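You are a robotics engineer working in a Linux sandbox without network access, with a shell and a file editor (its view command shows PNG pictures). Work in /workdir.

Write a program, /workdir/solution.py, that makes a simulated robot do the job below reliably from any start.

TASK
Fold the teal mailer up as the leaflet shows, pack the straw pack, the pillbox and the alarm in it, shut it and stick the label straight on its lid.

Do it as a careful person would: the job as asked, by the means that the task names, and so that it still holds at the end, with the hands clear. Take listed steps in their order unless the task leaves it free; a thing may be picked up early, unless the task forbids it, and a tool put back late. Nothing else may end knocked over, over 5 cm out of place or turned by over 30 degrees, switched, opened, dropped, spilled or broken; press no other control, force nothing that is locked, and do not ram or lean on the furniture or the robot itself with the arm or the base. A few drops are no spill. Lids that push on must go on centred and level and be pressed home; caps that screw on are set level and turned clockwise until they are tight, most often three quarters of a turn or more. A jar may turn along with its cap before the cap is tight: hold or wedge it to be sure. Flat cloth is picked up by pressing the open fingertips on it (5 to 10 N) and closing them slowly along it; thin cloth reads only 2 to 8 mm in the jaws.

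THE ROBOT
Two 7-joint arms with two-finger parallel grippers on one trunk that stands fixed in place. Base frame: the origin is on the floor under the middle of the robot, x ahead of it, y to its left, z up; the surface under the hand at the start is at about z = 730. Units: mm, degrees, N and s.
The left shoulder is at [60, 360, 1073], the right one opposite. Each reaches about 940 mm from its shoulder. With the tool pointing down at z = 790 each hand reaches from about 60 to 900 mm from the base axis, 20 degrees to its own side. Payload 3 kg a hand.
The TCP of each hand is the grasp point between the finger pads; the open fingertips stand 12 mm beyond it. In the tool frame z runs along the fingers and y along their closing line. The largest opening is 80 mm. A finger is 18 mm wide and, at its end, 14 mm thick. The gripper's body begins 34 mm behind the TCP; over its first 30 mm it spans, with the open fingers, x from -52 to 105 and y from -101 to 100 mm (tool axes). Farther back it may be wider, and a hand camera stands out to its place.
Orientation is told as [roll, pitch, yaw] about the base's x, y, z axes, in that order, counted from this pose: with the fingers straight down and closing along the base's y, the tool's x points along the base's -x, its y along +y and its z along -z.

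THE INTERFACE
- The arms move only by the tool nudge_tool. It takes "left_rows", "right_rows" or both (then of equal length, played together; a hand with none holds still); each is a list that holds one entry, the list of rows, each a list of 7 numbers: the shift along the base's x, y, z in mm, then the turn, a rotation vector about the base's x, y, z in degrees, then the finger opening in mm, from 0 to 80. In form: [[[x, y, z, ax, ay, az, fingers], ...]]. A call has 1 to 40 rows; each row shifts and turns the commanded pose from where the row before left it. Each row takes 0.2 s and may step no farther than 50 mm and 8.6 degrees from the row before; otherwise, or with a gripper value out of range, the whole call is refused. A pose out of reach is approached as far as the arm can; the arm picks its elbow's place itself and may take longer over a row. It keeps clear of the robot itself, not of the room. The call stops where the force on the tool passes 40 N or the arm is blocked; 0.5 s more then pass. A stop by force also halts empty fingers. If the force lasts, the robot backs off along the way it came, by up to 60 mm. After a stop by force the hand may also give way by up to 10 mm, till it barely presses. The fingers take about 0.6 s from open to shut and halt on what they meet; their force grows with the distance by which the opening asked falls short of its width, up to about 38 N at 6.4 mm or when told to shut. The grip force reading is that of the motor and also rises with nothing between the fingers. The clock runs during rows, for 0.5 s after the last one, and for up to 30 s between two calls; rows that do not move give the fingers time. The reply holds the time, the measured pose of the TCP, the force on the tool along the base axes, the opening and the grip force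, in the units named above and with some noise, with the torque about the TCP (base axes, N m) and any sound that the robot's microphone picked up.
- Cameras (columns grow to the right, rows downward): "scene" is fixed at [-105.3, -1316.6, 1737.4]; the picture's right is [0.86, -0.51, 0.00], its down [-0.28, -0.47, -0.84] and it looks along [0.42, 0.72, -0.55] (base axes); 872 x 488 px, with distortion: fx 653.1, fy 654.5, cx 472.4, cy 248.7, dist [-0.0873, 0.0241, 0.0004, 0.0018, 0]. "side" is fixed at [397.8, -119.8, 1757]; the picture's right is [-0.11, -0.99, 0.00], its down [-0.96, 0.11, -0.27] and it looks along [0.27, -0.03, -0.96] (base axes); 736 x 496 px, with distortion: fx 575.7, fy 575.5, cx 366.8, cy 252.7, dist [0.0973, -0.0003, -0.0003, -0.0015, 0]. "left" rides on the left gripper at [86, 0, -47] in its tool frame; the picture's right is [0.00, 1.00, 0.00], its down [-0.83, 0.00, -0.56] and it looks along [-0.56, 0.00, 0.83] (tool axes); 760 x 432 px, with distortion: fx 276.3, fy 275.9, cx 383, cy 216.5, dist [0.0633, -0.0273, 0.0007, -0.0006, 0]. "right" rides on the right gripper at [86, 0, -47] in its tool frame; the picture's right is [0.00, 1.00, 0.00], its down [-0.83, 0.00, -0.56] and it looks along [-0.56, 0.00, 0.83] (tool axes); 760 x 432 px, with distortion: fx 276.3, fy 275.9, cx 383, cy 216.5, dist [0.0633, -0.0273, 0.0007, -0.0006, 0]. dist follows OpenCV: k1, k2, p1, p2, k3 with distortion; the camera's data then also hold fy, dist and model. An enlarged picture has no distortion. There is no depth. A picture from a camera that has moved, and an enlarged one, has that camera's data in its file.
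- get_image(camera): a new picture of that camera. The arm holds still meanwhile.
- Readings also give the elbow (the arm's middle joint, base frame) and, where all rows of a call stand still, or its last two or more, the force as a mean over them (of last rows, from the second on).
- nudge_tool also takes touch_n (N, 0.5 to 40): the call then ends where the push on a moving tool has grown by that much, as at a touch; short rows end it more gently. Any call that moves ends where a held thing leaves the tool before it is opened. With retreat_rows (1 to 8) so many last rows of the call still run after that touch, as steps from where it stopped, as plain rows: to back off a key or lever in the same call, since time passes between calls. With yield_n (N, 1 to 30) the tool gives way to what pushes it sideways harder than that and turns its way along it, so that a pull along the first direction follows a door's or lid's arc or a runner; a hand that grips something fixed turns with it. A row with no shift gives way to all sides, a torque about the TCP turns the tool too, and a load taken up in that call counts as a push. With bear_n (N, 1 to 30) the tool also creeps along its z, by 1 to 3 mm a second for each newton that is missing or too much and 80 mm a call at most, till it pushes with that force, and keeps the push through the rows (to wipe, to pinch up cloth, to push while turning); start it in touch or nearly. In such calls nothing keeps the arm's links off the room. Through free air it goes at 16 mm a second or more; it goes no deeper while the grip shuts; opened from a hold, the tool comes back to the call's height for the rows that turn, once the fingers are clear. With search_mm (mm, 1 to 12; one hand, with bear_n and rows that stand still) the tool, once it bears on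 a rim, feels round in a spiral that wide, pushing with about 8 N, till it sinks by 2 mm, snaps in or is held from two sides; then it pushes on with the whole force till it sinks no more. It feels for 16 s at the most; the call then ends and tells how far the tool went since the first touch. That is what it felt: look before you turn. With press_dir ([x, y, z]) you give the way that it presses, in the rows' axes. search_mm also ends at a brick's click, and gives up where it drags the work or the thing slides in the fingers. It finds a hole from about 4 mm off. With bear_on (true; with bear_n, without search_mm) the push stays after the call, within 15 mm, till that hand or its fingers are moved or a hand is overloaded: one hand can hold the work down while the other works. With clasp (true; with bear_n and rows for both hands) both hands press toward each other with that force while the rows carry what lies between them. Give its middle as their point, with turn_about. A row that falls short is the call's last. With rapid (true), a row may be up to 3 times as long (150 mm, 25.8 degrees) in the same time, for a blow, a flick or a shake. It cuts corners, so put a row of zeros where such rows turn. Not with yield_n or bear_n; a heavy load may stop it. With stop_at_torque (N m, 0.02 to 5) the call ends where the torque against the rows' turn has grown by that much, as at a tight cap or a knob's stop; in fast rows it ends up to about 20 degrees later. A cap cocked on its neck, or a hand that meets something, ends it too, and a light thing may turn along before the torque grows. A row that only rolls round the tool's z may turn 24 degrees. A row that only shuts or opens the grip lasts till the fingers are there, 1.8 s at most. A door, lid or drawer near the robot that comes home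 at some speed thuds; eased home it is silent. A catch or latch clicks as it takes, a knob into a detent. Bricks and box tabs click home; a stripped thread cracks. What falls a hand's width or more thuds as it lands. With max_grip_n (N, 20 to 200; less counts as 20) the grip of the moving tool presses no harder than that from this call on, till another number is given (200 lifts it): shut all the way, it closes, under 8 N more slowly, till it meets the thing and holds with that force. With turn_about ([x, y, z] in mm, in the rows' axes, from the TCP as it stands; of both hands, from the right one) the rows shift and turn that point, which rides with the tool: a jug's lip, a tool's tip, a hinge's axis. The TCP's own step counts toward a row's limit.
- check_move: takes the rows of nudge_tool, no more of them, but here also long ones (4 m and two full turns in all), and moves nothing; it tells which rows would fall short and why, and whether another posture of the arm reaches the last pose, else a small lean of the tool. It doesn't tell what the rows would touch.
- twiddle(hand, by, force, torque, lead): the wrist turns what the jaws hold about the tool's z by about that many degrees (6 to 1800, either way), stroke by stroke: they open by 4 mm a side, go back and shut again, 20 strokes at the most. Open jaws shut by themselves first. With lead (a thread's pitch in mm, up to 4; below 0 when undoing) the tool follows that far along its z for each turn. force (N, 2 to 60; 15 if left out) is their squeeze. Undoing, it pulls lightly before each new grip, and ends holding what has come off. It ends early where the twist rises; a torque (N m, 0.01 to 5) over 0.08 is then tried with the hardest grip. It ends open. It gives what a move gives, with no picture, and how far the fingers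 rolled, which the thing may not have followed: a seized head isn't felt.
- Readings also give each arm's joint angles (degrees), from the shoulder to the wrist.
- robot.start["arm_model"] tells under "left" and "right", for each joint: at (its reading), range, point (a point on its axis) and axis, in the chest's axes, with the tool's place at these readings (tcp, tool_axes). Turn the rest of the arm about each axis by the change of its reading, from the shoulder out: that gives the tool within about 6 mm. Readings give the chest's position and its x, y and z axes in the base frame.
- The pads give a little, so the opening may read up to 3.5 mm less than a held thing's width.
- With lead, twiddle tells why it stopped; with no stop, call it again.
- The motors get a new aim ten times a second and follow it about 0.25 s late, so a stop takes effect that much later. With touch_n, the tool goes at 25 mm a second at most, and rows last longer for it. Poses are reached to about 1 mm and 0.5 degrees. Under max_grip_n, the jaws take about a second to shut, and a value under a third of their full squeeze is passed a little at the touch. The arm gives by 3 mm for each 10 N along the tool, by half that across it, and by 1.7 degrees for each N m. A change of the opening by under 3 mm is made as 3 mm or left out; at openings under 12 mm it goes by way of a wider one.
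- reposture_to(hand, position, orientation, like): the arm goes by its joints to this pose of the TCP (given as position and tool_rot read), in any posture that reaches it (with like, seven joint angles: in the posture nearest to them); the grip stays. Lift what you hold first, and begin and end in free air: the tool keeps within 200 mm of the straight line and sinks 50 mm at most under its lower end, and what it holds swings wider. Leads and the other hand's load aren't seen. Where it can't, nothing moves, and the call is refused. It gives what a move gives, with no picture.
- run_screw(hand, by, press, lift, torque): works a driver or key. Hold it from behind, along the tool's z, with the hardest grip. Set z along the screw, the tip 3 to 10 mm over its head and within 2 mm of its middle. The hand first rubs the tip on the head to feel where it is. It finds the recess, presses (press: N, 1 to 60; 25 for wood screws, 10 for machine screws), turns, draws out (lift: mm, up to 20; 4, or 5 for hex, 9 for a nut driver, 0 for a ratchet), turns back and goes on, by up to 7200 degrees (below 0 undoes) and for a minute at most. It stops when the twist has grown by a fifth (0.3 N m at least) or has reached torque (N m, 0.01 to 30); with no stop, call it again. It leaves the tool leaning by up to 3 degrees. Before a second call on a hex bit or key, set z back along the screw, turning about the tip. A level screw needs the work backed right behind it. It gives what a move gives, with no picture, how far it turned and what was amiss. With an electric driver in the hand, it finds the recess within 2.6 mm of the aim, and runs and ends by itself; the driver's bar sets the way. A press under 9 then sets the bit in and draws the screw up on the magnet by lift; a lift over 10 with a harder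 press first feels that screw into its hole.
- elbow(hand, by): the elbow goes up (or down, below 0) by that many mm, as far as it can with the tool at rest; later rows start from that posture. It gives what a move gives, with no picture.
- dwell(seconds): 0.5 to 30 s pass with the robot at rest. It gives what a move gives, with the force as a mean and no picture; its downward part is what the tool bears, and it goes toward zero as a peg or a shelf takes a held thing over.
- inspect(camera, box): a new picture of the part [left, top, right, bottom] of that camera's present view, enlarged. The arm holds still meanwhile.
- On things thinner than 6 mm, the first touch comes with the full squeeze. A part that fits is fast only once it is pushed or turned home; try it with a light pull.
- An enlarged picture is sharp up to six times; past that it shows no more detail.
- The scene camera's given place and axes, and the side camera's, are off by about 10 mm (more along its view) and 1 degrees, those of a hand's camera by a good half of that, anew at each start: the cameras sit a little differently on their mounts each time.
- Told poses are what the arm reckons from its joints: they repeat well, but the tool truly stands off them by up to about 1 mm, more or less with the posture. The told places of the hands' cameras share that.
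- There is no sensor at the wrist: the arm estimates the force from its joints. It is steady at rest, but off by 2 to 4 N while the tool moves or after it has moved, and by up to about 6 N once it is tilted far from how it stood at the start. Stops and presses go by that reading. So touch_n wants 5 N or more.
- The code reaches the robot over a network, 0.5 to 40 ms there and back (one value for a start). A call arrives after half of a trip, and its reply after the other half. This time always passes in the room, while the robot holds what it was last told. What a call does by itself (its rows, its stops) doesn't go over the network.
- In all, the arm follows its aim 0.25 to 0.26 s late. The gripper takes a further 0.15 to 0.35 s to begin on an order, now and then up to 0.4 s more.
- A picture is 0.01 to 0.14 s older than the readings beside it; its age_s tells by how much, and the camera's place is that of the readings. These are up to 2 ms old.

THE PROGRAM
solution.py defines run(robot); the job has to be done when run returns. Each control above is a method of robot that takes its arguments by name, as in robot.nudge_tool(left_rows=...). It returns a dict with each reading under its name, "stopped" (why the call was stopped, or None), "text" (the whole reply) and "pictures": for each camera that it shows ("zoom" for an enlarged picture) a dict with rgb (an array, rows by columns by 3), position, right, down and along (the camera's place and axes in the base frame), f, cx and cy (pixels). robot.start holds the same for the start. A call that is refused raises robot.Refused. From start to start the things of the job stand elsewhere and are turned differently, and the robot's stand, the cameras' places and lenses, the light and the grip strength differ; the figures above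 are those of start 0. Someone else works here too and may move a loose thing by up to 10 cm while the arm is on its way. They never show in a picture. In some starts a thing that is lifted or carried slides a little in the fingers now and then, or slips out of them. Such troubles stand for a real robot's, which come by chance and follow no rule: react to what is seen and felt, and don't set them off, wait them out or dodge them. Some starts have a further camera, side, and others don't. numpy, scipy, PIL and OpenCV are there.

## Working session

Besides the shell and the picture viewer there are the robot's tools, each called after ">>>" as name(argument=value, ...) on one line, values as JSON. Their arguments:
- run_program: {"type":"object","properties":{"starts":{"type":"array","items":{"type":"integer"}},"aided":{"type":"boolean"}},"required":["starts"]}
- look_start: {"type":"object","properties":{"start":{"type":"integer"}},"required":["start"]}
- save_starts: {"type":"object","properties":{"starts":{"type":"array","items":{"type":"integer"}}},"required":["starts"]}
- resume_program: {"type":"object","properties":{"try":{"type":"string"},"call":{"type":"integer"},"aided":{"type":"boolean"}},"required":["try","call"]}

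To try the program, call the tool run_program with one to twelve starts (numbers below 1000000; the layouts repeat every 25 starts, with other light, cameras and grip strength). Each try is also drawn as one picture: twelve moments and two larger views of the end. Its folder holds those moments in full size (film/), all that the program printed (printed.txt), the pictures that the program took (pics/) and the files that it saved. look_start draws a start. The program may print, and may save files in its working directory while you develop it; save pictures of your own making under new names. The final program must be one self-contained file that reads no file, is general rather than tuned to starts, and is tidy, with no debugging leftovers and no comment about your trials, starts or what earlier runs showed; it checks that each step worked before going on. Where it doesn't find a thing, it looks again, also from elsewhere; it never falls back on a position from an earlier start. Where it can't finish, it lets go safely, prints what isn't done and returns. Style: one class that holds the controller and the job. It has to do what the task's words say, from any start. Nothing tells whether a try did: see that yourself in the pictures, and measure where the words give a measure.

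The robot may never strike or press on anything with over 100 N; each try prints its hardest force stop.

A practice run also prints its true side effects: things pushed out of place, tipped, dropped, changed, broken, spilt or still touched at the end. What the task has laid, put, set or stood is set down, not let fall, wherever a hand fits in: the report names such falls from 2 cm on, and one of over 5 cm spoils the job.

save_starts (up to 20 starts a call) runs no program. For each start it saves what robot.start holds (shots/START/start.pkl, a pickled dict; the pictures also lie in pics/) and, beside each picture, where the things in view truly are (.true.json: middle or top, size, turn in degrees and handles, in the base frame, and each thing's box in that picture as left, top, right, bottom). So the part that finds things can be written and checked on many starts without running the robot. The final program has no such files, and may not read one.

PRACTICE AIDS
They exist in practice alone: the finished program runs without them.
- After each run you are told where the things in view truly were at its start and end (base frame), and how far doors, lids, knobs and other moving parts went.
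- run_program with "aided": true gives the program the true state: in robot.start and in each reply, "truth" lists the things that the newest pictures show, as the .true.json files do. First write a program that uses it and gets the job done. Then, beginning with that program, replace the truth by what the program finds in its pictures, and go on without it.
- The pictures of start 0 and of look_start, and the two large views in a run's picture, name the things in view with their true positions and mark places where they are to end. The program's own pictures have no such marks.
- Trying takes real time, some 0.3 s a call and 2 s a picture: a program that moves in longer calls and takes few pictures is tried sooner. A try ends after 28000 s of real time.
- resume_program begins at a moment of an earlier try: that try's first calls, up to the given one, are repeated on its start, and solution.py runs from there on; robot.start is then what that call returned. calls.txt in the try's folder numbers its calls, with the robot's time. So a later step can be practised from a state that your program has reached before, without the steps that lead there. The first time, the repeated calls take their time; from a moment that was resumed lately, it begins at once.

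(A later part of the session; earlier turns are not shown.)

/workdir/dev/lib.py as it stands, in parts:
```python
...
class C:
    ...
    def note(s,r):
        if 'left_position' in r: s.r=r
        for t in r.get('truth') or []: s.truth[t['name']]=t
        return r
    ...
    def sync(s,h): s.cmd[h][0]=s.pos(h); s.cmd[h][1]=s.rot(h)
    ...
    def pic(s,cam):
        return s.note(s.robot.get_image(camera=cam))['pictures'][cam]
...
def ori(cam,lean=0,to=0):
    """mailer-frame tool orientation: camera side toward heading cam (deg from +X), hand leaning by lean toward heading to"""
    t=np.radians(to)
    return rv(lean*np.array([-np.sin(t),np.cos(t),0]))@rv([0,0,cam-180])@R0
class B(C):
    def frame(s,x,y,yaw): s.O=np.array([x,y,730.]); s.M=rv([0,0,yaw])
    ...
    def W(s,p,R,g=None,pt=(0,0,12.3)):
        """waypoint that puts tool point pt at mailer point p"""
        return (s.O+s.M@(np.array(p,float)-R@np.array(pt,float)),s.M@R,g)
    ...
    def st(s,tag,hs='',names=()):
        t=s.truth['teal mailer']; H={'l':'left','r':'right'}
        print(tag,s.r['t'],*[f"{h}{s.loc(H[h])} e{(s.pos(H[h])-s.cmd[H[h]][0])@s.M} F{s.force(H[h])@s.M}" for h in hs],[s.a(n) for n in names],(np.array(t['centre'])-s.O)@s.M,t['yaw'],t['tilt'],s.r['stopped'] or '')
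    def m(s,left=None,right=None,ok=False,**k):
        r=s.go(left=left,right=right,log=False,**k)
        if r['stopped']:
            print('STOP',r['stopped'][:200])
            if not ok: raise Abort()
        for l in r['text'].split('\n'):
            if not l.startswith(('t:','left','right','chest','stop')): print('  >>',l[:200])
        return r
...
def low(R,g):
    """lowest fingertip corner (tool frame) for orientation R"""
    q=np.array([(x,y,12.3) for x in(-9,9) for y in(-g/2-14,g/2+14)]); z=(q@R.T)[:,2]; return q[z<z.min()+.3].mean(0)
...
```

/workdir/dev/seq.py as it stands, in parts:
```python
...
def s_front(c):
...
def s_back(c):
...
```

```bash
cd /workdir; ls; ls runs | tail -5
```

```text
dev
pics
runs
shots
solution.py
start0
021_start6
022_start6
023_start6
024_start6
025_start6
```

```bash
cd /workdir; cat dev/lib.py; cat dev/seq.py; cat solution.py
```

```text
import numpy as np, cv2, json
from scipy.spatial.transform import Rotation as Rot
R0=np.diag([-1.,1.,-1.])
def rpy(r=0,p=0,y=0): return Rot.from_euler('xyz',[r,p,y],degrees=True).as_matrix()@R0
def rv(v): return Rot.from_rotvec(np.array(v,float),degrees=True).as_matrix()
def logm(R): return Rot.from_matrix(R).as_rotvec(degrees=True)
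class Abort(Exception): pass
class C:
    def __init__(s,robot):
        s.robot=robot; s.r=robot.start; s.truth={}
        s.note(robot.start)
        s.cmd={h:[s.pos(h),s.rot(h),min(80,max(0,s.r[h+'_gripper_width']))] for h in('left','right')}
    def note(s,r):
        if 'left_position' in r: s.r=r
        for t in r.get('truth') or []: s.truth[t['name']]=t
        return r
    def pos(s,h): return np.array(s.r[h+'_position'],float)
    def rot(s,h): return rpy(*s.r[h+'_tool_rot'])
    def force(s,h): return np.array(s.r[h+'_wrist_force'],float)
    def sync(s,h): s.cmd[h][0]=s.pos(h); s.cmd[h][1]=s.rot(h)
    def go(s,left=None,right=None,v=40,w=8,log=True,**kw):
        """each hand: list of (p,R,g) waypoints (None keeps); equal counts"""
        W={h:(x if isinstance(x,list) else [x]) for h,x in(('left',left),('right',right)) if x is not None}
        n=len(next(iter(W.values()))); rows={h:[] for h in W}
        for i in range(n):
            seg={};k=1
            for h in W:
                p,R,g=W[h][i]; p0,Rr,g0=s.cmd[h]
                p=p0 if p is None else np.array(p,float); R=Rr if R is None else R; g=g0 if g is None else g
                d=p-p0; a=logm(R@Rr.T); seg[h]=(d,a,g); s.cmd[h]=[p,R,g]
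                k=max(k,int(np.ceil(np.linalg.norm(d)/v-1e-6)),int(np.ceil(np.linalg.norm(a)/w-1e-6)))
            for h in W:
                d,a,g=seg[h]; rows[h]+=[[*map(float,d/k),*map(float,a/k),float(g)]]*k
        N=len(next(iter(rows.values())))
        for i in range(0,N,40):
            s.n=getattr(s,'n',0)+1; r=s.note(s.robot.nudge_tool(**{h+'_rows':[rows[h][i:i+40]] for h in W},**kw))
            short=[k for k in r if 'out of reach' in k]
            if short:
                print('SHORT',short[0][:5],r[short[0]][:200]); raise Abort()
            if r['stopped'] or short:
                for h in W: s.sync(h)
                break
        if log: s.show(list(W))
        return r
    def show(s,hs=('left','right')):
        r=s.r
        print('t',r['t'],' | '.join(f"{h[0]} {r[h+'_position']} e{np.round(s.pos(h)-s.cmd[h][0],1).tolist()} {r[h+'_tool_rot']} F{r[h+'_wrist_force']} g{r[h+'_gripper_width']}" for h in hs),r['stopped'] or '',[l for l in r['text'].split('\n') if 'sound' in l or 'heard' in l] or '')
    def pic(s,cam):
        return s.note(s.robot.get_image(camera=cam))['pictures'][cam]
    def zoom(s,cam,P,size):
        """enlarge round base point P, size mm wide"""
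        c=s.robot.start['pictures'][cam] if cam in('side','scene') else None
        if c is None:
            R=s.rot(cam); c=dict(s.cam0(cam))
        d=np.array(P,float)-c['position']; z=d@c['along']; H,Wd=c['shape'] if 'shape' in c else c['rgb'].shape[:2]
        u=c['cx']+c['f']*(d@c['right'])/z; v=c['cy']+c['f']*(d@c['down'])/z; a=c['f']*size/z/2; b=a*H/Wd
        box=[int(max(0,u-a)),int(max(0,v-b)),int(min(Wd,u+a)),int(min(H,v+b))]
        return s.note(s.robot.inspect(camera=cam,box=box))['pictures']['zoom']
    def cam0(s,h):
        R=s.rot(h)
        return dict(position=s.pos(h)+R@[86,0,-47],right=R@[0,1,0],down=R@[-.8275,0,-.5615],along=R@[-.5615,0,.8275],f=276,cx=380,cy=216,shape=(432,760))
    def angles(s):
        print('   ',{n[12:]:t['now'] for n,t in s.truth.items() if 'now' in t},{k:s.truth['teal mailer'][k] for k in('centre','yaw','tilt')})
    def a(s,n): return s.truth['teal mailer '+n]['now']
np.set_printoptions(suppress=True,precision=1)
def ori(cam,lean=0,to=0):
    """mailer-frame tool orientation: camera side toward heading cam (deg from +X), hand leaning by lean toward heading to"""
    t=np.radians(to)
    return rv(lean*np.array([-np.sin(t),np.cos(t),0]))@rv([0,0,cam-180])@R0
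class B(C):
    def frame(s,x,y,yaw): s.O=np.array([x,y,730.]); s.M=rv([0,0,yaw])
    def tframe(s):
        t=s.truth['teal mailer']; s.frame(t['centre'][0],t['centre'][1],t['yaw'])
    def W(s,p,R,g=None,pt=(0,0,12.3)):
        """waypoint that puts tool point pt at mailer point p"""
        return (s.O+s.M@(np.array(p,float)-R@np.array(pt,float)),s.M@R,g)
    def loc(s,h,pt=(0,0,12.3)): return (s.pos(h)+s.rot(h)@np.array(pt,float)-s.O)@s.M
    def st(s,tag,hs='',names=()):
        t=s.truth['teal mailer']; H={'l':'left','r':'right'}
        print(tag,s.r['t'],*[f"{h}{s.loc(H[h])} e{(s.pos(H[h])-s.cmd[H[h]][0])@s.M} F{s.force(H[h])@s.M}" for h in hs],[s.a(n) for n in names],(np.array(t['centre'])-s.O)@s.M,t['yaw'],t['tilt'],s.r['stopped'] or '')
    def m(s,left=None,right=None,ok=False,**k):
        r=s.go(left=left,right=right,log=False,**k)
        if r['stopped']:
            print('STOP',r['stopped'][:200])
            if not ok: raise Abort()
        for l in r['text'].split('\n'):
            if not l.startswith(('t:','left','right','chest','stop')): print('  >>',l[:200])
        return r
    def wait(s,t): s.note(s.robot.dwell(seconds=t))
    def check(s,left=None,right=None):
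        rows={}
        for h,ws in(('left',left),('right',right)):
            if ws is None: continue
            p0,R0_,g0=s.cmd[h]; rr=[]
            for p,R,g in ws:
                rr.append([*map(float,p-p0),*map(float,logm(R@R0_.T)),float(g0 if g is None else g)]); p0,R0_=p,R
            rows[h+'_rows']=[rr]
        return s.robot.check_move(**rows)['text']
    def A(s): return {n[12:]:t['now'] for n,t in s.truth.items() if 'now' in t}
    def mp(s,h): return ((s.pos(h)-s.O)@s.M,s.M.T@s.rot(h),s.r[h+'_gripper_width'])
    def rep(s,h,tag='',lim=5):
        import model; model.report('     '+tag+' '+h,s.mp(h),s.A(),s.mp('left' if h=='right' else 'right'),lim)
    def fine(s):
        """mailer frame from all flat hinge pivots"""
        t=s.truth; m=t['teal mailer']; K={'front wall':(0,-51.5),'back wall':(0,51.5),'left outer wall':(-93.3,0),'right outer wall':(93.3,0)}
        a=[(0,0)]+[v for k,v in K.items() if 'teal mailer '+k in t]; b=[m['centre'][:2]]+[t['teal mailer '+k]['pivot'][:2] for k in K if 'teal mailer '+k in t]
        a=np.array(a,float)@[1,1j]; b=np.array(b,float)@[1,1j]; y=np.degrees(np.angle(((b-b.mean())*np.conj(a-a.mean())).sum())); y=m['yaw']+np.clip((y-m['yaw']+180)%360-180,-.5,.5)
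        o=b.mean()-a.mean()*np.exp(1j*np.radians(y)); s.frame(o.real,o.imag,y)
def low(R,g):
    """lowest fingertip corner (tool frame) for orientation R"""
    q=np.array([(x,y,12.3) for x in(-9,9) for y in(-g/2-14,g/2+14)]); z=(q@R.T)[:,2]; return q[z<z.min()+.3].mean(0)
def cs(a): return np.cos(np.radians(a)),np.sin(np.radians(a))
from lib import *
Z=np.array([0,0,1.])
def press(c,h,p,R,g,depth=7,up=70):
    pt=low(R,g); p=np.array(p,float)
    c.m(**{h:[c.W(p+[0,0,up],R,g,pt),c.W(p+[0,0,3],R,g,pt)]},v=25); c.m(**{h:c.W(p-[0,0,depth],R,g,pt)},v=1.2)
def up(c,h,d=80,v=25): c.m(**{h:(c.cmd[h][0]+[0,0,d],None,None)},v=v)
def park(c,h,z=170):
    s=-1 if h=='left' else 1
    c.m(**{h:c.W((s*230,0,z),ori(90-90*s),None)})
def pad(R,o,g): return (0,np.sign(R[:,1]@o)*g/2,12.3)
def s_front(c):
    c.m(left=c.W((-150,-70,150),ori(180),80),right=c.W((120,30,150),ori(90),80)); c.pic('side'); c.fine()
    press(c,'right',(100,21,2.7),ori(90,15,90),80,10); c.st('hold','r')
    o=np.array([0,-1,0.]); H=np.array([-58,-51.5,0]); L=62.5; n='front wall'
    def Wp(r,z,lean,g,d=0):
        R=ori(180,lean,-90); p=np.array(pad(R,o,g))-[0,0,d]; return c.W(H+o*r+Z*z,R,g,p)
    c.m(left=[Wp(L+12,60,18,80,6),Wp(L+12,12,18,80,6)],v=25); c.m(left=Wp(L+8,0,18,80,6),v=2); c.st('down','l'); c.m(left=Wp(L-1,0,18,80,6),v=2); c.st('edge','l',[n])
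    for A in((4,8),(14,20),(30,40,50),(60,70,80,90)):
        c.m(left=[Wp(L*cs(a)[0]+1.35*cs(a)[1]-np.interp(a,[0,15,40,80],[2,4,3,0]),1.35+L*cs(a)[1]-1.35*cs(a)[0],np.interp(a,[0,50,90],[18,18,5]),np.interp(a,[45,90],[80,30]),np.interp(a,[30,90],[6,12])) for a in A],v=3); c.st('  fold','l',[n])
    c.m(left=[Wp(50*cs(a)[0]+1.35*cs(a)[1],1.35+50*cs(a)[1]-1.35*cs(a)[0],5,30) for a in(105,120,135,145,151)],v=4); c.st('over','lr',[n]); c.rep('left'); c.rep('right')
    c.wait(10)
    c.m(left=[Wp(-25,48,5,30),Wp(15,50,5,30),Wp(15,100,5,30)],v=10); c.st('free','',[n])
    up(c,'right',130)
def s_back(c):
    c.m(left=c.W((-120,150,160),ori(180),80),right=c.W((200,0,160),ori(0),80)); c.pic('side'); c.pic('left'); c.fine()
    press(c,'right',(188,0,2.7),ori(0,10,0),64,10); c.st('hold','r')
    o=np.array([0,1,0.]); H=np.array([25,51.5,0]); L=219.8; N=['back wall','lid','tuck flap','right inner wall']; R=ori(180,2.3,90)
    Wp=lambda r,z,g=80:c.W(H+o*r+Z*z,R,g,pad(R,o,g))
    c.m(left=[Wp(L+6,70),Wp(L+6,4)],v=25); c.m(left=Wp(L+6,0.4),v=1); c.m(left=Wp(L-4,0.4),v=2); c.st('edge','l',N)
    for A in((2,4),(8,12),(16,20),(25,30),(40,50),(60,70,80,90)):
        c.m(left=[Wp((L-np.interp(a,[0,20,50,90],[4,5,3,0]))*cs(a)[0],(L-np.interp(a,[0,20,50,90],[4,5,3,0]))*cs(a)[1]-np.interp(a,[0,20,50,80],[-.4,0,5,16])) for a in A],v=3 if A[0]<20 else 8); c.st('  fold','l',N)
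    for A in((100,110,120),(130,140),(146,),(150,)):
        c.m(left=[Wp(200*cs(a)[0]+1.35*cs(a)[1],1.35+200*cs(a)[1]-1.35*cs(a)[0],40) for a in A],v=10); c.st('  over','l',N+['front wall'])
    c.rep('left'); c.rep('right'); c.wait(10)
    c.m(left=[Wp(200*cs(a)[0]+1.35*cs(a)[1],1.35+200*cs(a)[1]-1.35*cs(a)[0],40) for a in(135,120,105,90,82)],v=15); up(c,'left',50); up(c,'right',100); c.st('free','',N+['front wall'])
import sys,time; sys.path.insert(0,'/workdir/dev')
from seq import *
def run(robot):
    c=B(robot); c.frame(420,-37,-94)
    try:
        c.m(left=c.W((-220,50,200),ori(180),0),right=c.W((220,50,200),ori(0),0)); c.pic('side'); c.fine()
        w=lambda l,r,z:dict(left=c.W((*l,z),ori(180),0),right=c.W((*r,z),ori(0),0))
        c.m(**w((-157,-78),(157,78),5)); c.m(**w((-157,-78),(157,78),.8),v=1); c.m(**w((-147.5,-68),(147.5,68),.8),v=3); c.st('in','lr')
        for k in(3,):
            c.frame(420-18*k,-37+12*k,-94+4*k/3); c.m(**w((-147.5,-68),(147.5,68),.8),v=4); c.st('mv','lr')
        c.m(**w((-152,-73),(152,73),2),v=4); c.m(**w((-152,-73),(152,73),100))
        s_front(c); s_back(c)
    except Abort: pass
    c.pic('scene')
```

```bash
cd /workdir; cat dev/model.py; cat dev/tr.py; cat dev/tile.py; ls dev
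```

```text
import numpy as np, cv2
from scipy.spatial import ConvexHull
from scipy.spatial.transform import Rotation as Rot
def mir(p): return p+[(-x,y) for x,y in p[::-1]]
def miry(p): return p+[(x,-y) for x,y in p[::-1]]
PAN={'floor':(None,None,None,[(-93.3,-51.5),(93.3,-51.5),(93.3,51.5),(-93.3,51.5)]),
 'front wall':('floor',(0,-51.5),(0,-1),mir([(0,-103.4),(7,-106),(12,-114),(90,-114),(90,-51.5)])),
 'back wall':('floor',(0,51.5),(0,1),mir([(90,51.5),(90,114.5)])),
 'lid':('back wall',(0,114.5),(0,1),mir([(82.5,114.5),(82.5,214.4)])),
 'tuck flap':('lid',(0,214.4),(0,1),mir([(77.4,214.4),(77.5,248),(76,257),(70.5,265),(64,269.5),(56,271.3)]))}
EAR=[(90,55),(133.5,54.8),(137.5,59),(137.3,96.5),(112.5,111),(90,112.3)]
for n,s in(('left',-1),('right',1)):
    f=lambda p,k=1:[(s*x,k*y) for x,y in p]
    PAN[n+' front ear']=('front wall',(s*90,0),(s,0),f(EAR,-1)); PAN[n+' back ear']=('back wall',(s*90,0),(s,0),f(EAR))
    PAN[n+' outer wall']=('floor',(s*93.3,0),(s,0),f(miry([(93.3,53),(156.3,53)])))
    PAN[n+' wall top']=(n+' outer wall',(s*156.3,0),(s,0),f(miry([(156.3,49),(163,48.6)])))
    PAN[n+' inner wall']=(n+' wall top',(s*163,0),(s,0),f(miry([(163,48.6),(224.2,45.5),(224.2,10.7),(227.4,7.7)])))
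    PAN[n+' lid wing']=('lid',(s*82,0),(s,0),f([(82,118),(91,118.8),(98.5,121.5),(109,128),(121,139.3),(128.5,148.5),(136,160),(136,189),(82,208.7)]))
def samp(poly):
    p=np.array(poly,float); q=[]
    for a,b in zip(p,np.roll(p,-1,0)): q+=list(np.linspace(a,b,int(np.linalg.norm(b-a)/2)+2))
    lo,hi=p.min(0),p.max(0); c=p.astype('f4')
    q+=[(x,y) for x in np.arange(lo[0],hi[0],3) for y in np.arange(lo[1],hi[1],3) if cv2.pointPolygonTest(c,(float(x),float(y)),False)>0]
    q=np.array(q); return np.vstack([np.c_[q,np.full(len(q),z)] for z in(0,2.7)])
PTS={n:samp(v[3]) for n,v in PAN.items()}
def fk(A):
    T={}
    for n,(par,h,o,_) in PAN.items():
        if par is None: T[n]=(np.eye(3),np.zeros(3)); continue
        R=Rot.from_rotvec(np.cross([*o,0],[0,0,1])*A.get(n,0),degrees=True).as_matrix(); h=np.array([*h,1.35]); Rp,tp=T[par]
        T[n]=(Rp@R,Rp@(h-R@h)+tp)
    return T
def sym(p): return [(a*x,b*y,z) for x,y,z in p for a in(1,-1) for b in(1,-1)]
def parts(g):
    P={'body':sym([(15,95,-34),(20,101,-48),(22,101,-90),(31,30,-100),(20,95,-112)]),
       'nbox':[(x,y,z) for x in(-29,-52) for y in(-14,14) for z in(-45,-90)],
       'cam':[(x,y,z) for x,z in((101,-43),(75,-60),(114,-66),(90,-88)) for y in(-17,17)],
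       'stalk':[(x,y,z) for x,z in((82,-70),(86,-82),(28,-92),(30,-104)) for y in(-8,8)],
       'wrist':[(46*np.cos(a),46*np.sin(a),z) for a in np.arange(0,6.28,.52) for z in(-105,-260)]}
    for s in(1,-1): P['f+' if s>0 else 'f-']=[(a*x,s*(g/2+y),z) for x,y,z in((9,0,12.3),(9,14,12.3),(10.5,26,-24),(10.5,26,-40),(10.5,11,-40),(9,0,-8)) for a in(1,-1)]
    return {k:np.array(v,float) for k,v in P.items()}
def dense(v):
    h=ConvexHull(v); q=[]
    for s in h.simplices:
        for i,j in((0,1),(1,2),(0,2)): q+=list(np.linspace(v[s[i]],v[s[j]],int(np.linalg.norm(v[s[i]]-v[s[j]])/4)+2))
    return np.array(q)
_c={}
def hand(g):
    g=round(g)
    if g not in _c: _c[g]={k:(v,ConvexHull(v).equations,dense(v)) for k,v in parts(g).items()}
    return _c[g]
def clear(pose,A,other=None):
    """pose=(tcp,R,g) in the mailer frame -> {(part,panel):gap}"""
    p,R,g=pose; H=hand(g); T=fk(A); out={}
    for n,(Rp,tp) in T.items():
        q=(PTS[n]@Rp.T+tp-p)@R
        for k,(v,E,_) in H.items(): out[k,n]=(q@E[:,:3].T+E[:,3]).max(1).min()
    for k,(v,E,_) in H.items(): out[k,'table']=(v@R.T+p)[:,2].min()
    if other is not None:
        for k2,(_,_,d) in hand(other[2]).items():
            q=(d@other[1].T+other[0]-p)@R
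            for k,(v,E,_) in H.items(): out[k,'other '+k2]=(q@E[:,:3].T+E[:,3]).max(1).min()
    return out
def report(tag,pose,A,other=None,lim=6):
    o=clear(pose,A,other); print(tag,'; '.join(f'{a}/{b} {v:.1f}' for (a,b),v in sorted(o.items(),key=lambda kv:kv[1]) if v<lim))
def draw(A,poses,az=-60,el=25,size=420,scale=1.0,centre=(0,0,70)):
    a,e=np.radians([az,el]); v=np.array([np.cos(a)*np.cos(e),np.sin(a)*np.cos(e),np.sin(e)]); r=np.array([-np.sin(a),np.cos(a),0]); u=np.cross(v,r)
    im=np.full((size,size,3),255,np.uint8); pr=lambda q:np.c_[size/2+scale*((q-centre)@r),size/2-scale*((q-centre)@u)].astype(np.int32)
    F=[]
    for n,(Rp,tp) in fk(A).items():
        q=np.c_[PAN[n][3],np.full(len(PAN[n][3]),1.35)]@Rp.T+tp; F.append((q.mean(0)@v,pr(q),(150,150,40)))
    for p,R,g in poses:
        for k,(q,_,_) in hand(g).items(): q=q@R.T+p; F.append((q.mean(0)@v,cv2.convexHull(pr(q))[:,0],(60,60,200) if k[0]=='f' else(170,170,170)))
    for _,q,c in sorted(F,key=lambda f:f[0]):
        o=im.copy(); cv2.fillPoly(o,[q],c); im=cv2.addWeighted(im,.45,o,.55,0); cv2.polylines(im,[q],True,(0,0,0),1)
    return im
import json,glob
def truth(s):
    T={}
    for f in sorted(glob.glob(f'/workdir/shots/{s}/pics/*.true.json')):
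        d=json.load(open(f))
        for t in (d if isinstance(d,list) else d['things']): T[t['name']]=t
    return T
import sys,cv2,numpy as np,os
# tile.py out cols width files...
out=sys.argv[1]; cols=int(sys.argv[2]); w=int(sys.argv[3]); fs=sys.argv[4:]
ims=[]
for f in fs:
    im=cv2.imread(f); h=int(im.shape[0]*w/im.shape[1]); im=cv2.resize(im,(w,h),interpolation=cv2.INTER_AREA)
    cv2.putText(im,os.path.basename(f)[:-4],(3,14),0,0.5,(0,0,255),1); ims.append(im)
rows=[]
for i in range(0,len(ims),cols):
    r=ims[i:i+cols]; H=max(a.shape[0] for a in r)
    R=np.zeros((H,w*cols,3),np.uint8)
    for j,a in enumerate(r): R[:a.shape[0],j*w:(j+1)*w]=a
    rows.append(R)
cv2.imwrite(out,np.vstack(rows))
__pycache__
geo.py
lay.py
lib.py
m.png
m2.png
model.py
mont.py
ortho.png
ortho.py
seq.py
summ.py
tile.py
tr.py
```

View /workdir/start0/pics/000_side.png

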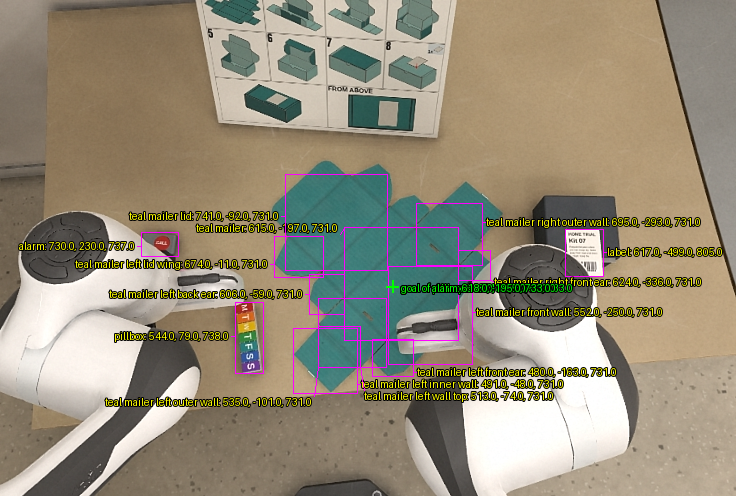

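```bash
cd /workdir; ls runs/025_start6 runs/025_start6/pics pics | head -60; cat runs/025_start6/calls.txt | cut -c1-110; cat runs/025_start6/printed.txt
```

```text
pics:

runs/025_start6:
calls.txt
film
film.png
pics
printed.txt
solution.py

runs/025_start6/pics:
000_left.json
000_left.png
000_right.json
000_right.png
000_scene.json
000_scene.png
000_side.json
000_side.png
002_side.json
002_side.png
013_side.json
013_side.png
033_side.json
033_side.png
034_left.json
034_left.png
037_scene.json
037_scene.png
1 3.0 s nudge_tool
2 3.0 s get_image
3 5.1 s nudge_tool
4 6.6 s nudge_tool
5 8.1 s nudge_tool
6 12.2 s nudge_tool
7 13.2 s nudge_tool
8 14.3 s nudge_tool
9 17.3 s nudge_tool
10 17.3 s get_image
11 19.2 s nudge_tool
12 22.0 s nudge_tool
13 24.1 s nudge_tool
14 26.0 s nudge_tool
15 27.5 s nudge_tool
16 28.8 s nudge_tool
17 30.5 s nudge_tool
18 33.2 s nudge_tool
19 35.3 s nudge_tool
20 39.2 s nudge_tool
21 49.9 s dwell
22 53.0 s nudge_tool
23 54.7 s nudge_tool
24 57.6 s nudge_tool
25 57.6 s get_image
26 57.6 s get_image
27 59.5 s nudge_tool
28 62.4 s nudge_tool
29 62.4 s get_image
in 8.1 l[-147.   -67.7    0.3] e[ 0.5  0.2 -0.5] F[-1.6 -1.4  0.7] r[147.6  68.8   0.3] e[ 0.   0.8 -0.5] F[ 1.2 -0.3 -0.1] [] [-0.4  0.2  1. ] -94.0 0 
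mv 12.2 l[-146.8  -67.2    0.6] e[ 0.7  0.7 -0.2] F[-2.2 -1.5  0.7] r[146.5  69.8   0.4] e[-1.   1.8 -0.4] F[0.8 0.5 0.4] [] [0. 4. 2.] -91.0 0 
hold 22.0 r[98.5 13.4  4.5] e[-1.5  1.   9.5] F[ 5.5 -8.3 29.3] [] [0.4 0.2 1. ] -91.0 0 
down 26.0 l[-57.3 -82.2   6.9] e[ 0.7 -0.1  0.2] F[-1.6 -1.1  0.7] [] [-0.6  0.2  1. ] -91.0 0 
edge 27.5 l[-57.8 -73.9   6.8] e[ 0.2 -0.8  0.1] F[-2.3 -4.  -0.2] [0.1] [-0.6  1.2  1. ] -91.0 0 
  fold 28.8 l[-58.3 -72.   14.7] e[-0.3 -1.4 -0.7] F[-3.3 -3.8 -1.5] [7.2] [-0.6  2.2  2. ] -91.0 0 
  fold 30.5 l[-58.7 -68.4  26.7] e[-0.6 -1.4 -1.4] F[-5.1 -5.5 -1.7] [18.4] [-0.6  3.2  2. ] -91.0 0 
  fold 33.2 l[-58.6 -54.3  51.2] e[-0.5 -1.7 -1.1] F[-3.1 -4.6 -1.7] [46.1] [-0.6  4.2  2. ] -91.0 0 
  fold 35.3 l[-57.6 -38.1  53.8] e[ 0.3 -1.2  0.6] F[-2.4 -3.4  2. ] [84.3] [-0.6  4.2  1. ] -92.0 0 
over 39.2 l[-58.    5.   31.7] e[-0.  -1.5  3.7] F[-3.6 -7.7 14.1] r[97.9 16.   4.5] e[-2.   3.6  9.5] F[ 2.1 -2.2 24.8] [142.9] [-1.6  4.2  1. ] -92.0 0 
      left f-/front wall -1.9; nbox/other body 3.7
      right f+/right outer wall -0.0; f-/floor 0.1; f+/table 2.1; f-/table 2.3; f+/right wall top 3.5; body/other nbox 4.0
free 53.0 [85.7] [-1.6  4.2  1. ] -92.0 0 
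STOP stopped in row 11 (right hand): the force on the tool passed its limit at 41 N (the readings are from after the stop); the commanded pose is now the measured one
```

```bash
cd /workdir; ls runs; ls runs/*/pics/*zoom* | head -30
```

```text
003_start2
004_start2
005_start2
006_start2
007_start2
008_start2
009_start2
010_start2
011_start2
012_start2
013_start2
014_start2
015_start2
016_start6
017_start6
018_start6
019_start6
020_start6
021_start6
022_start6
023_start6
024_start6
025_start6
runs/003_start2/pics/003_zoom.json
runs/003_start2/pics/003_zoom.png
runs/003_start2/pics/004_zoom.json
runs/003_start2/pics/004_zoom.png
runs/003_start2/pics/005_zoom.json
runs/003_start2/pics/005_zoom.png
runs/003_start2/pics/006_zoom.json
runs/003_start2/pics/006_zoom.png
runs/004_start2/pics/002_zoom.json
runs/004_start2/pics/002_zoom.png
runs/004_start2/pics/003_zoom.json
runs/004_start2/pics/003_zoom.png
runs/004_start2/pics/004_zoom.json
runs/004_start2/pics/004_zoom.png
runs/004_start2/pics/005_zoom.json
runs/004_start2/pics/005_zoom.png
runs/004_start2/pics/006_zoom.json
runs/004_start2/pics/006_zoom.png
runs/004_start2/pics/007_zoom.json
runs/004_start2/pics/007_zoom.png
runs/004_start2/pics/008_zoom.json
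runs/004_start2/pics/008_zoom.png
runs/004_start2/pics/009_zoom.json
runs/004_start2/pics/009_zoom.png
runs/004_start2/pics/010_zoom.json
runs/004_start2/pics/010_zoom.png
runs/004_start2/pics/011_zoom.json
runs/004_start2/pics/011_zoom.png
runs/004_start2/pics/012_zoom.json
runs/004_start2/pics/012_zoom.png
```

View /workdir/runs/025_start6/pics/037_scene.png

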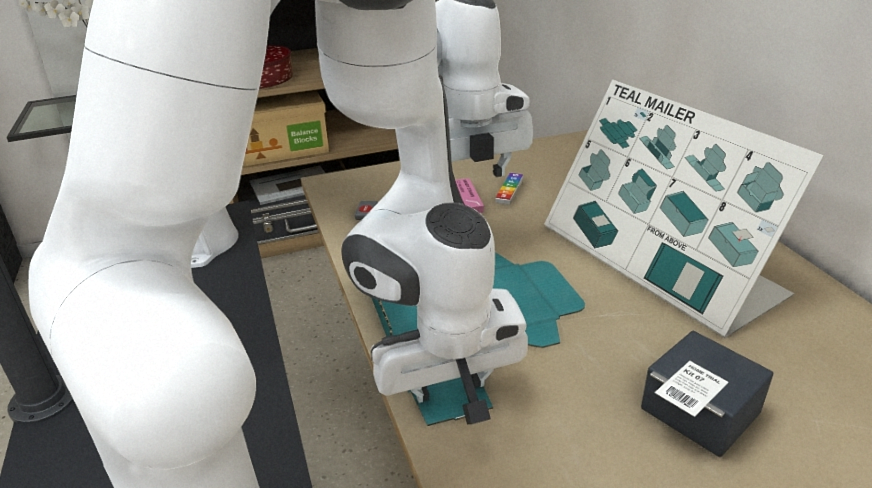

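```bash
cd /workdir; python3 dev/tile.py /tmp/t.png 2 700 runs/003_start2/pics/00[3-6]_zoom.png
```

```text
(no output)
```

View /tmp/t.png

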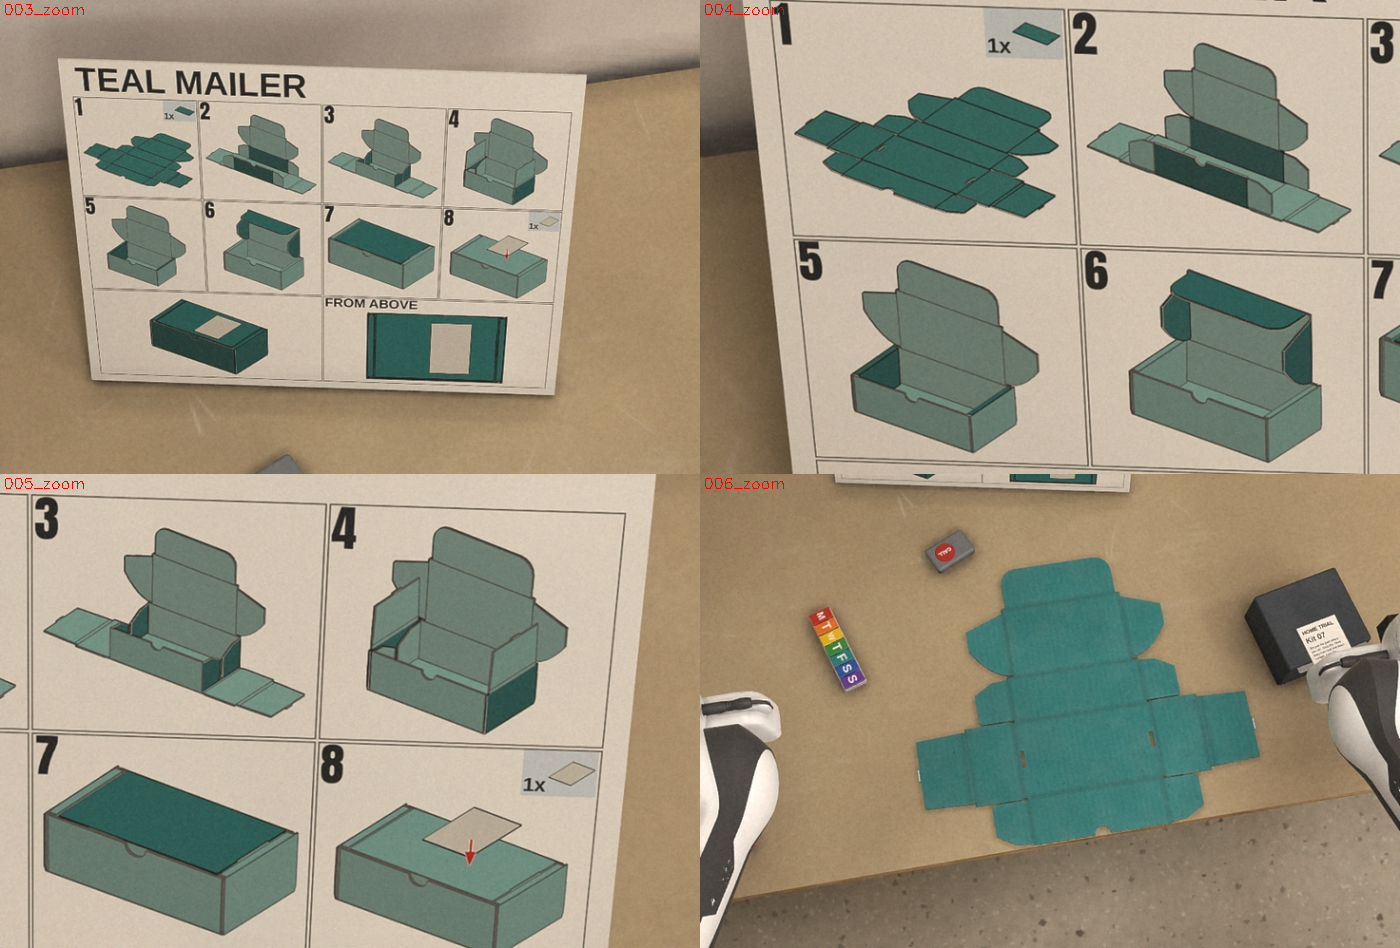

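```bash
cd /workdir; python3 - <<'E'
import re
s=open('dev/seq.py').read()
s=s.replace('''def press(c,h,p,R,g,depth=7,up=70):
    pt=low(R,g); p=np.array(p,float)
    c.m(**{h:[c.W(p+[0,0,up],R,g,pt),c.W(p+[0,0,3],R,g,pt)]},v=25); c.m(**{h:c.W(p-[0,0,depth],R,g,pt)},v=1.2)
def up(c,h,d=80,v=25): c.m(**{h:(c.cmd[h][0]+[0,0,d],None,None)},v=v)
''','''def bear(c,h,n,k=6,d=(0,0,-1),on=True):
    g=c.cmd[h][2]; r=c.note(c.robot.nudge_tool(**{h+'_rows':[[[0,0,0,0,0,0,g]]*k]},bear_n=n,bear_on=on,press_dir=list(map(float,d))))
    for l in r['text'].split('\\n'):
        if not l.startswith(('t:','left','right','chest')): print('  >>',l[:300])
    c.sync(h)
def press(c,h,p,R,g,n=22,up=70):
    pt=low(R,g); p=np.array(p,float)
    c.m(**{h:[c.W(p+[0,0,up],R,g,pt),c.W(p+[0,0,3],R,g,pt)]},v=25); c.m(**{h:c.W(p-[0,0,2],R,g,pt)},v=1.2); bear(c,h,n)
def up(c,h,d=80,v=25): c.m(**{h:(c.cmd[h][0]+[0,0,d],None,None)},v=v); c.sync(h)
''')
s=s.replace("press(c,'right',(100,21,2.7),ori(90,15,90),80,10)","press(c,'right',(100,32,2.7),ori(90,15,90),80,26)")
s=s.replace("press(c,'right',(188,0,2.7),ori(0,10,0),64,10)","press(c,'right',(188,0,2.7),ori(0,10,0),64,26)")
s=s.replace("c.st('over','lr',[n]);","c.st('over','lr',[n,'left front ear','right front ear']);")
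open('dev/seq.py','w').write(s)
E
cat > solution.py <<'E'
import sys,time; sys.path.insert(0,'/workdir/dev')
from seq import *
def run(robot):
    c=B(robot); c.frame(366,-5,-91); c.cmd['left'][2]=c.cmd['right'][2]=0
    try:
        s_front(c); s_back(c)
    except Abort: pass
    c.pic('scene')
E
```

```text
(no output)
```

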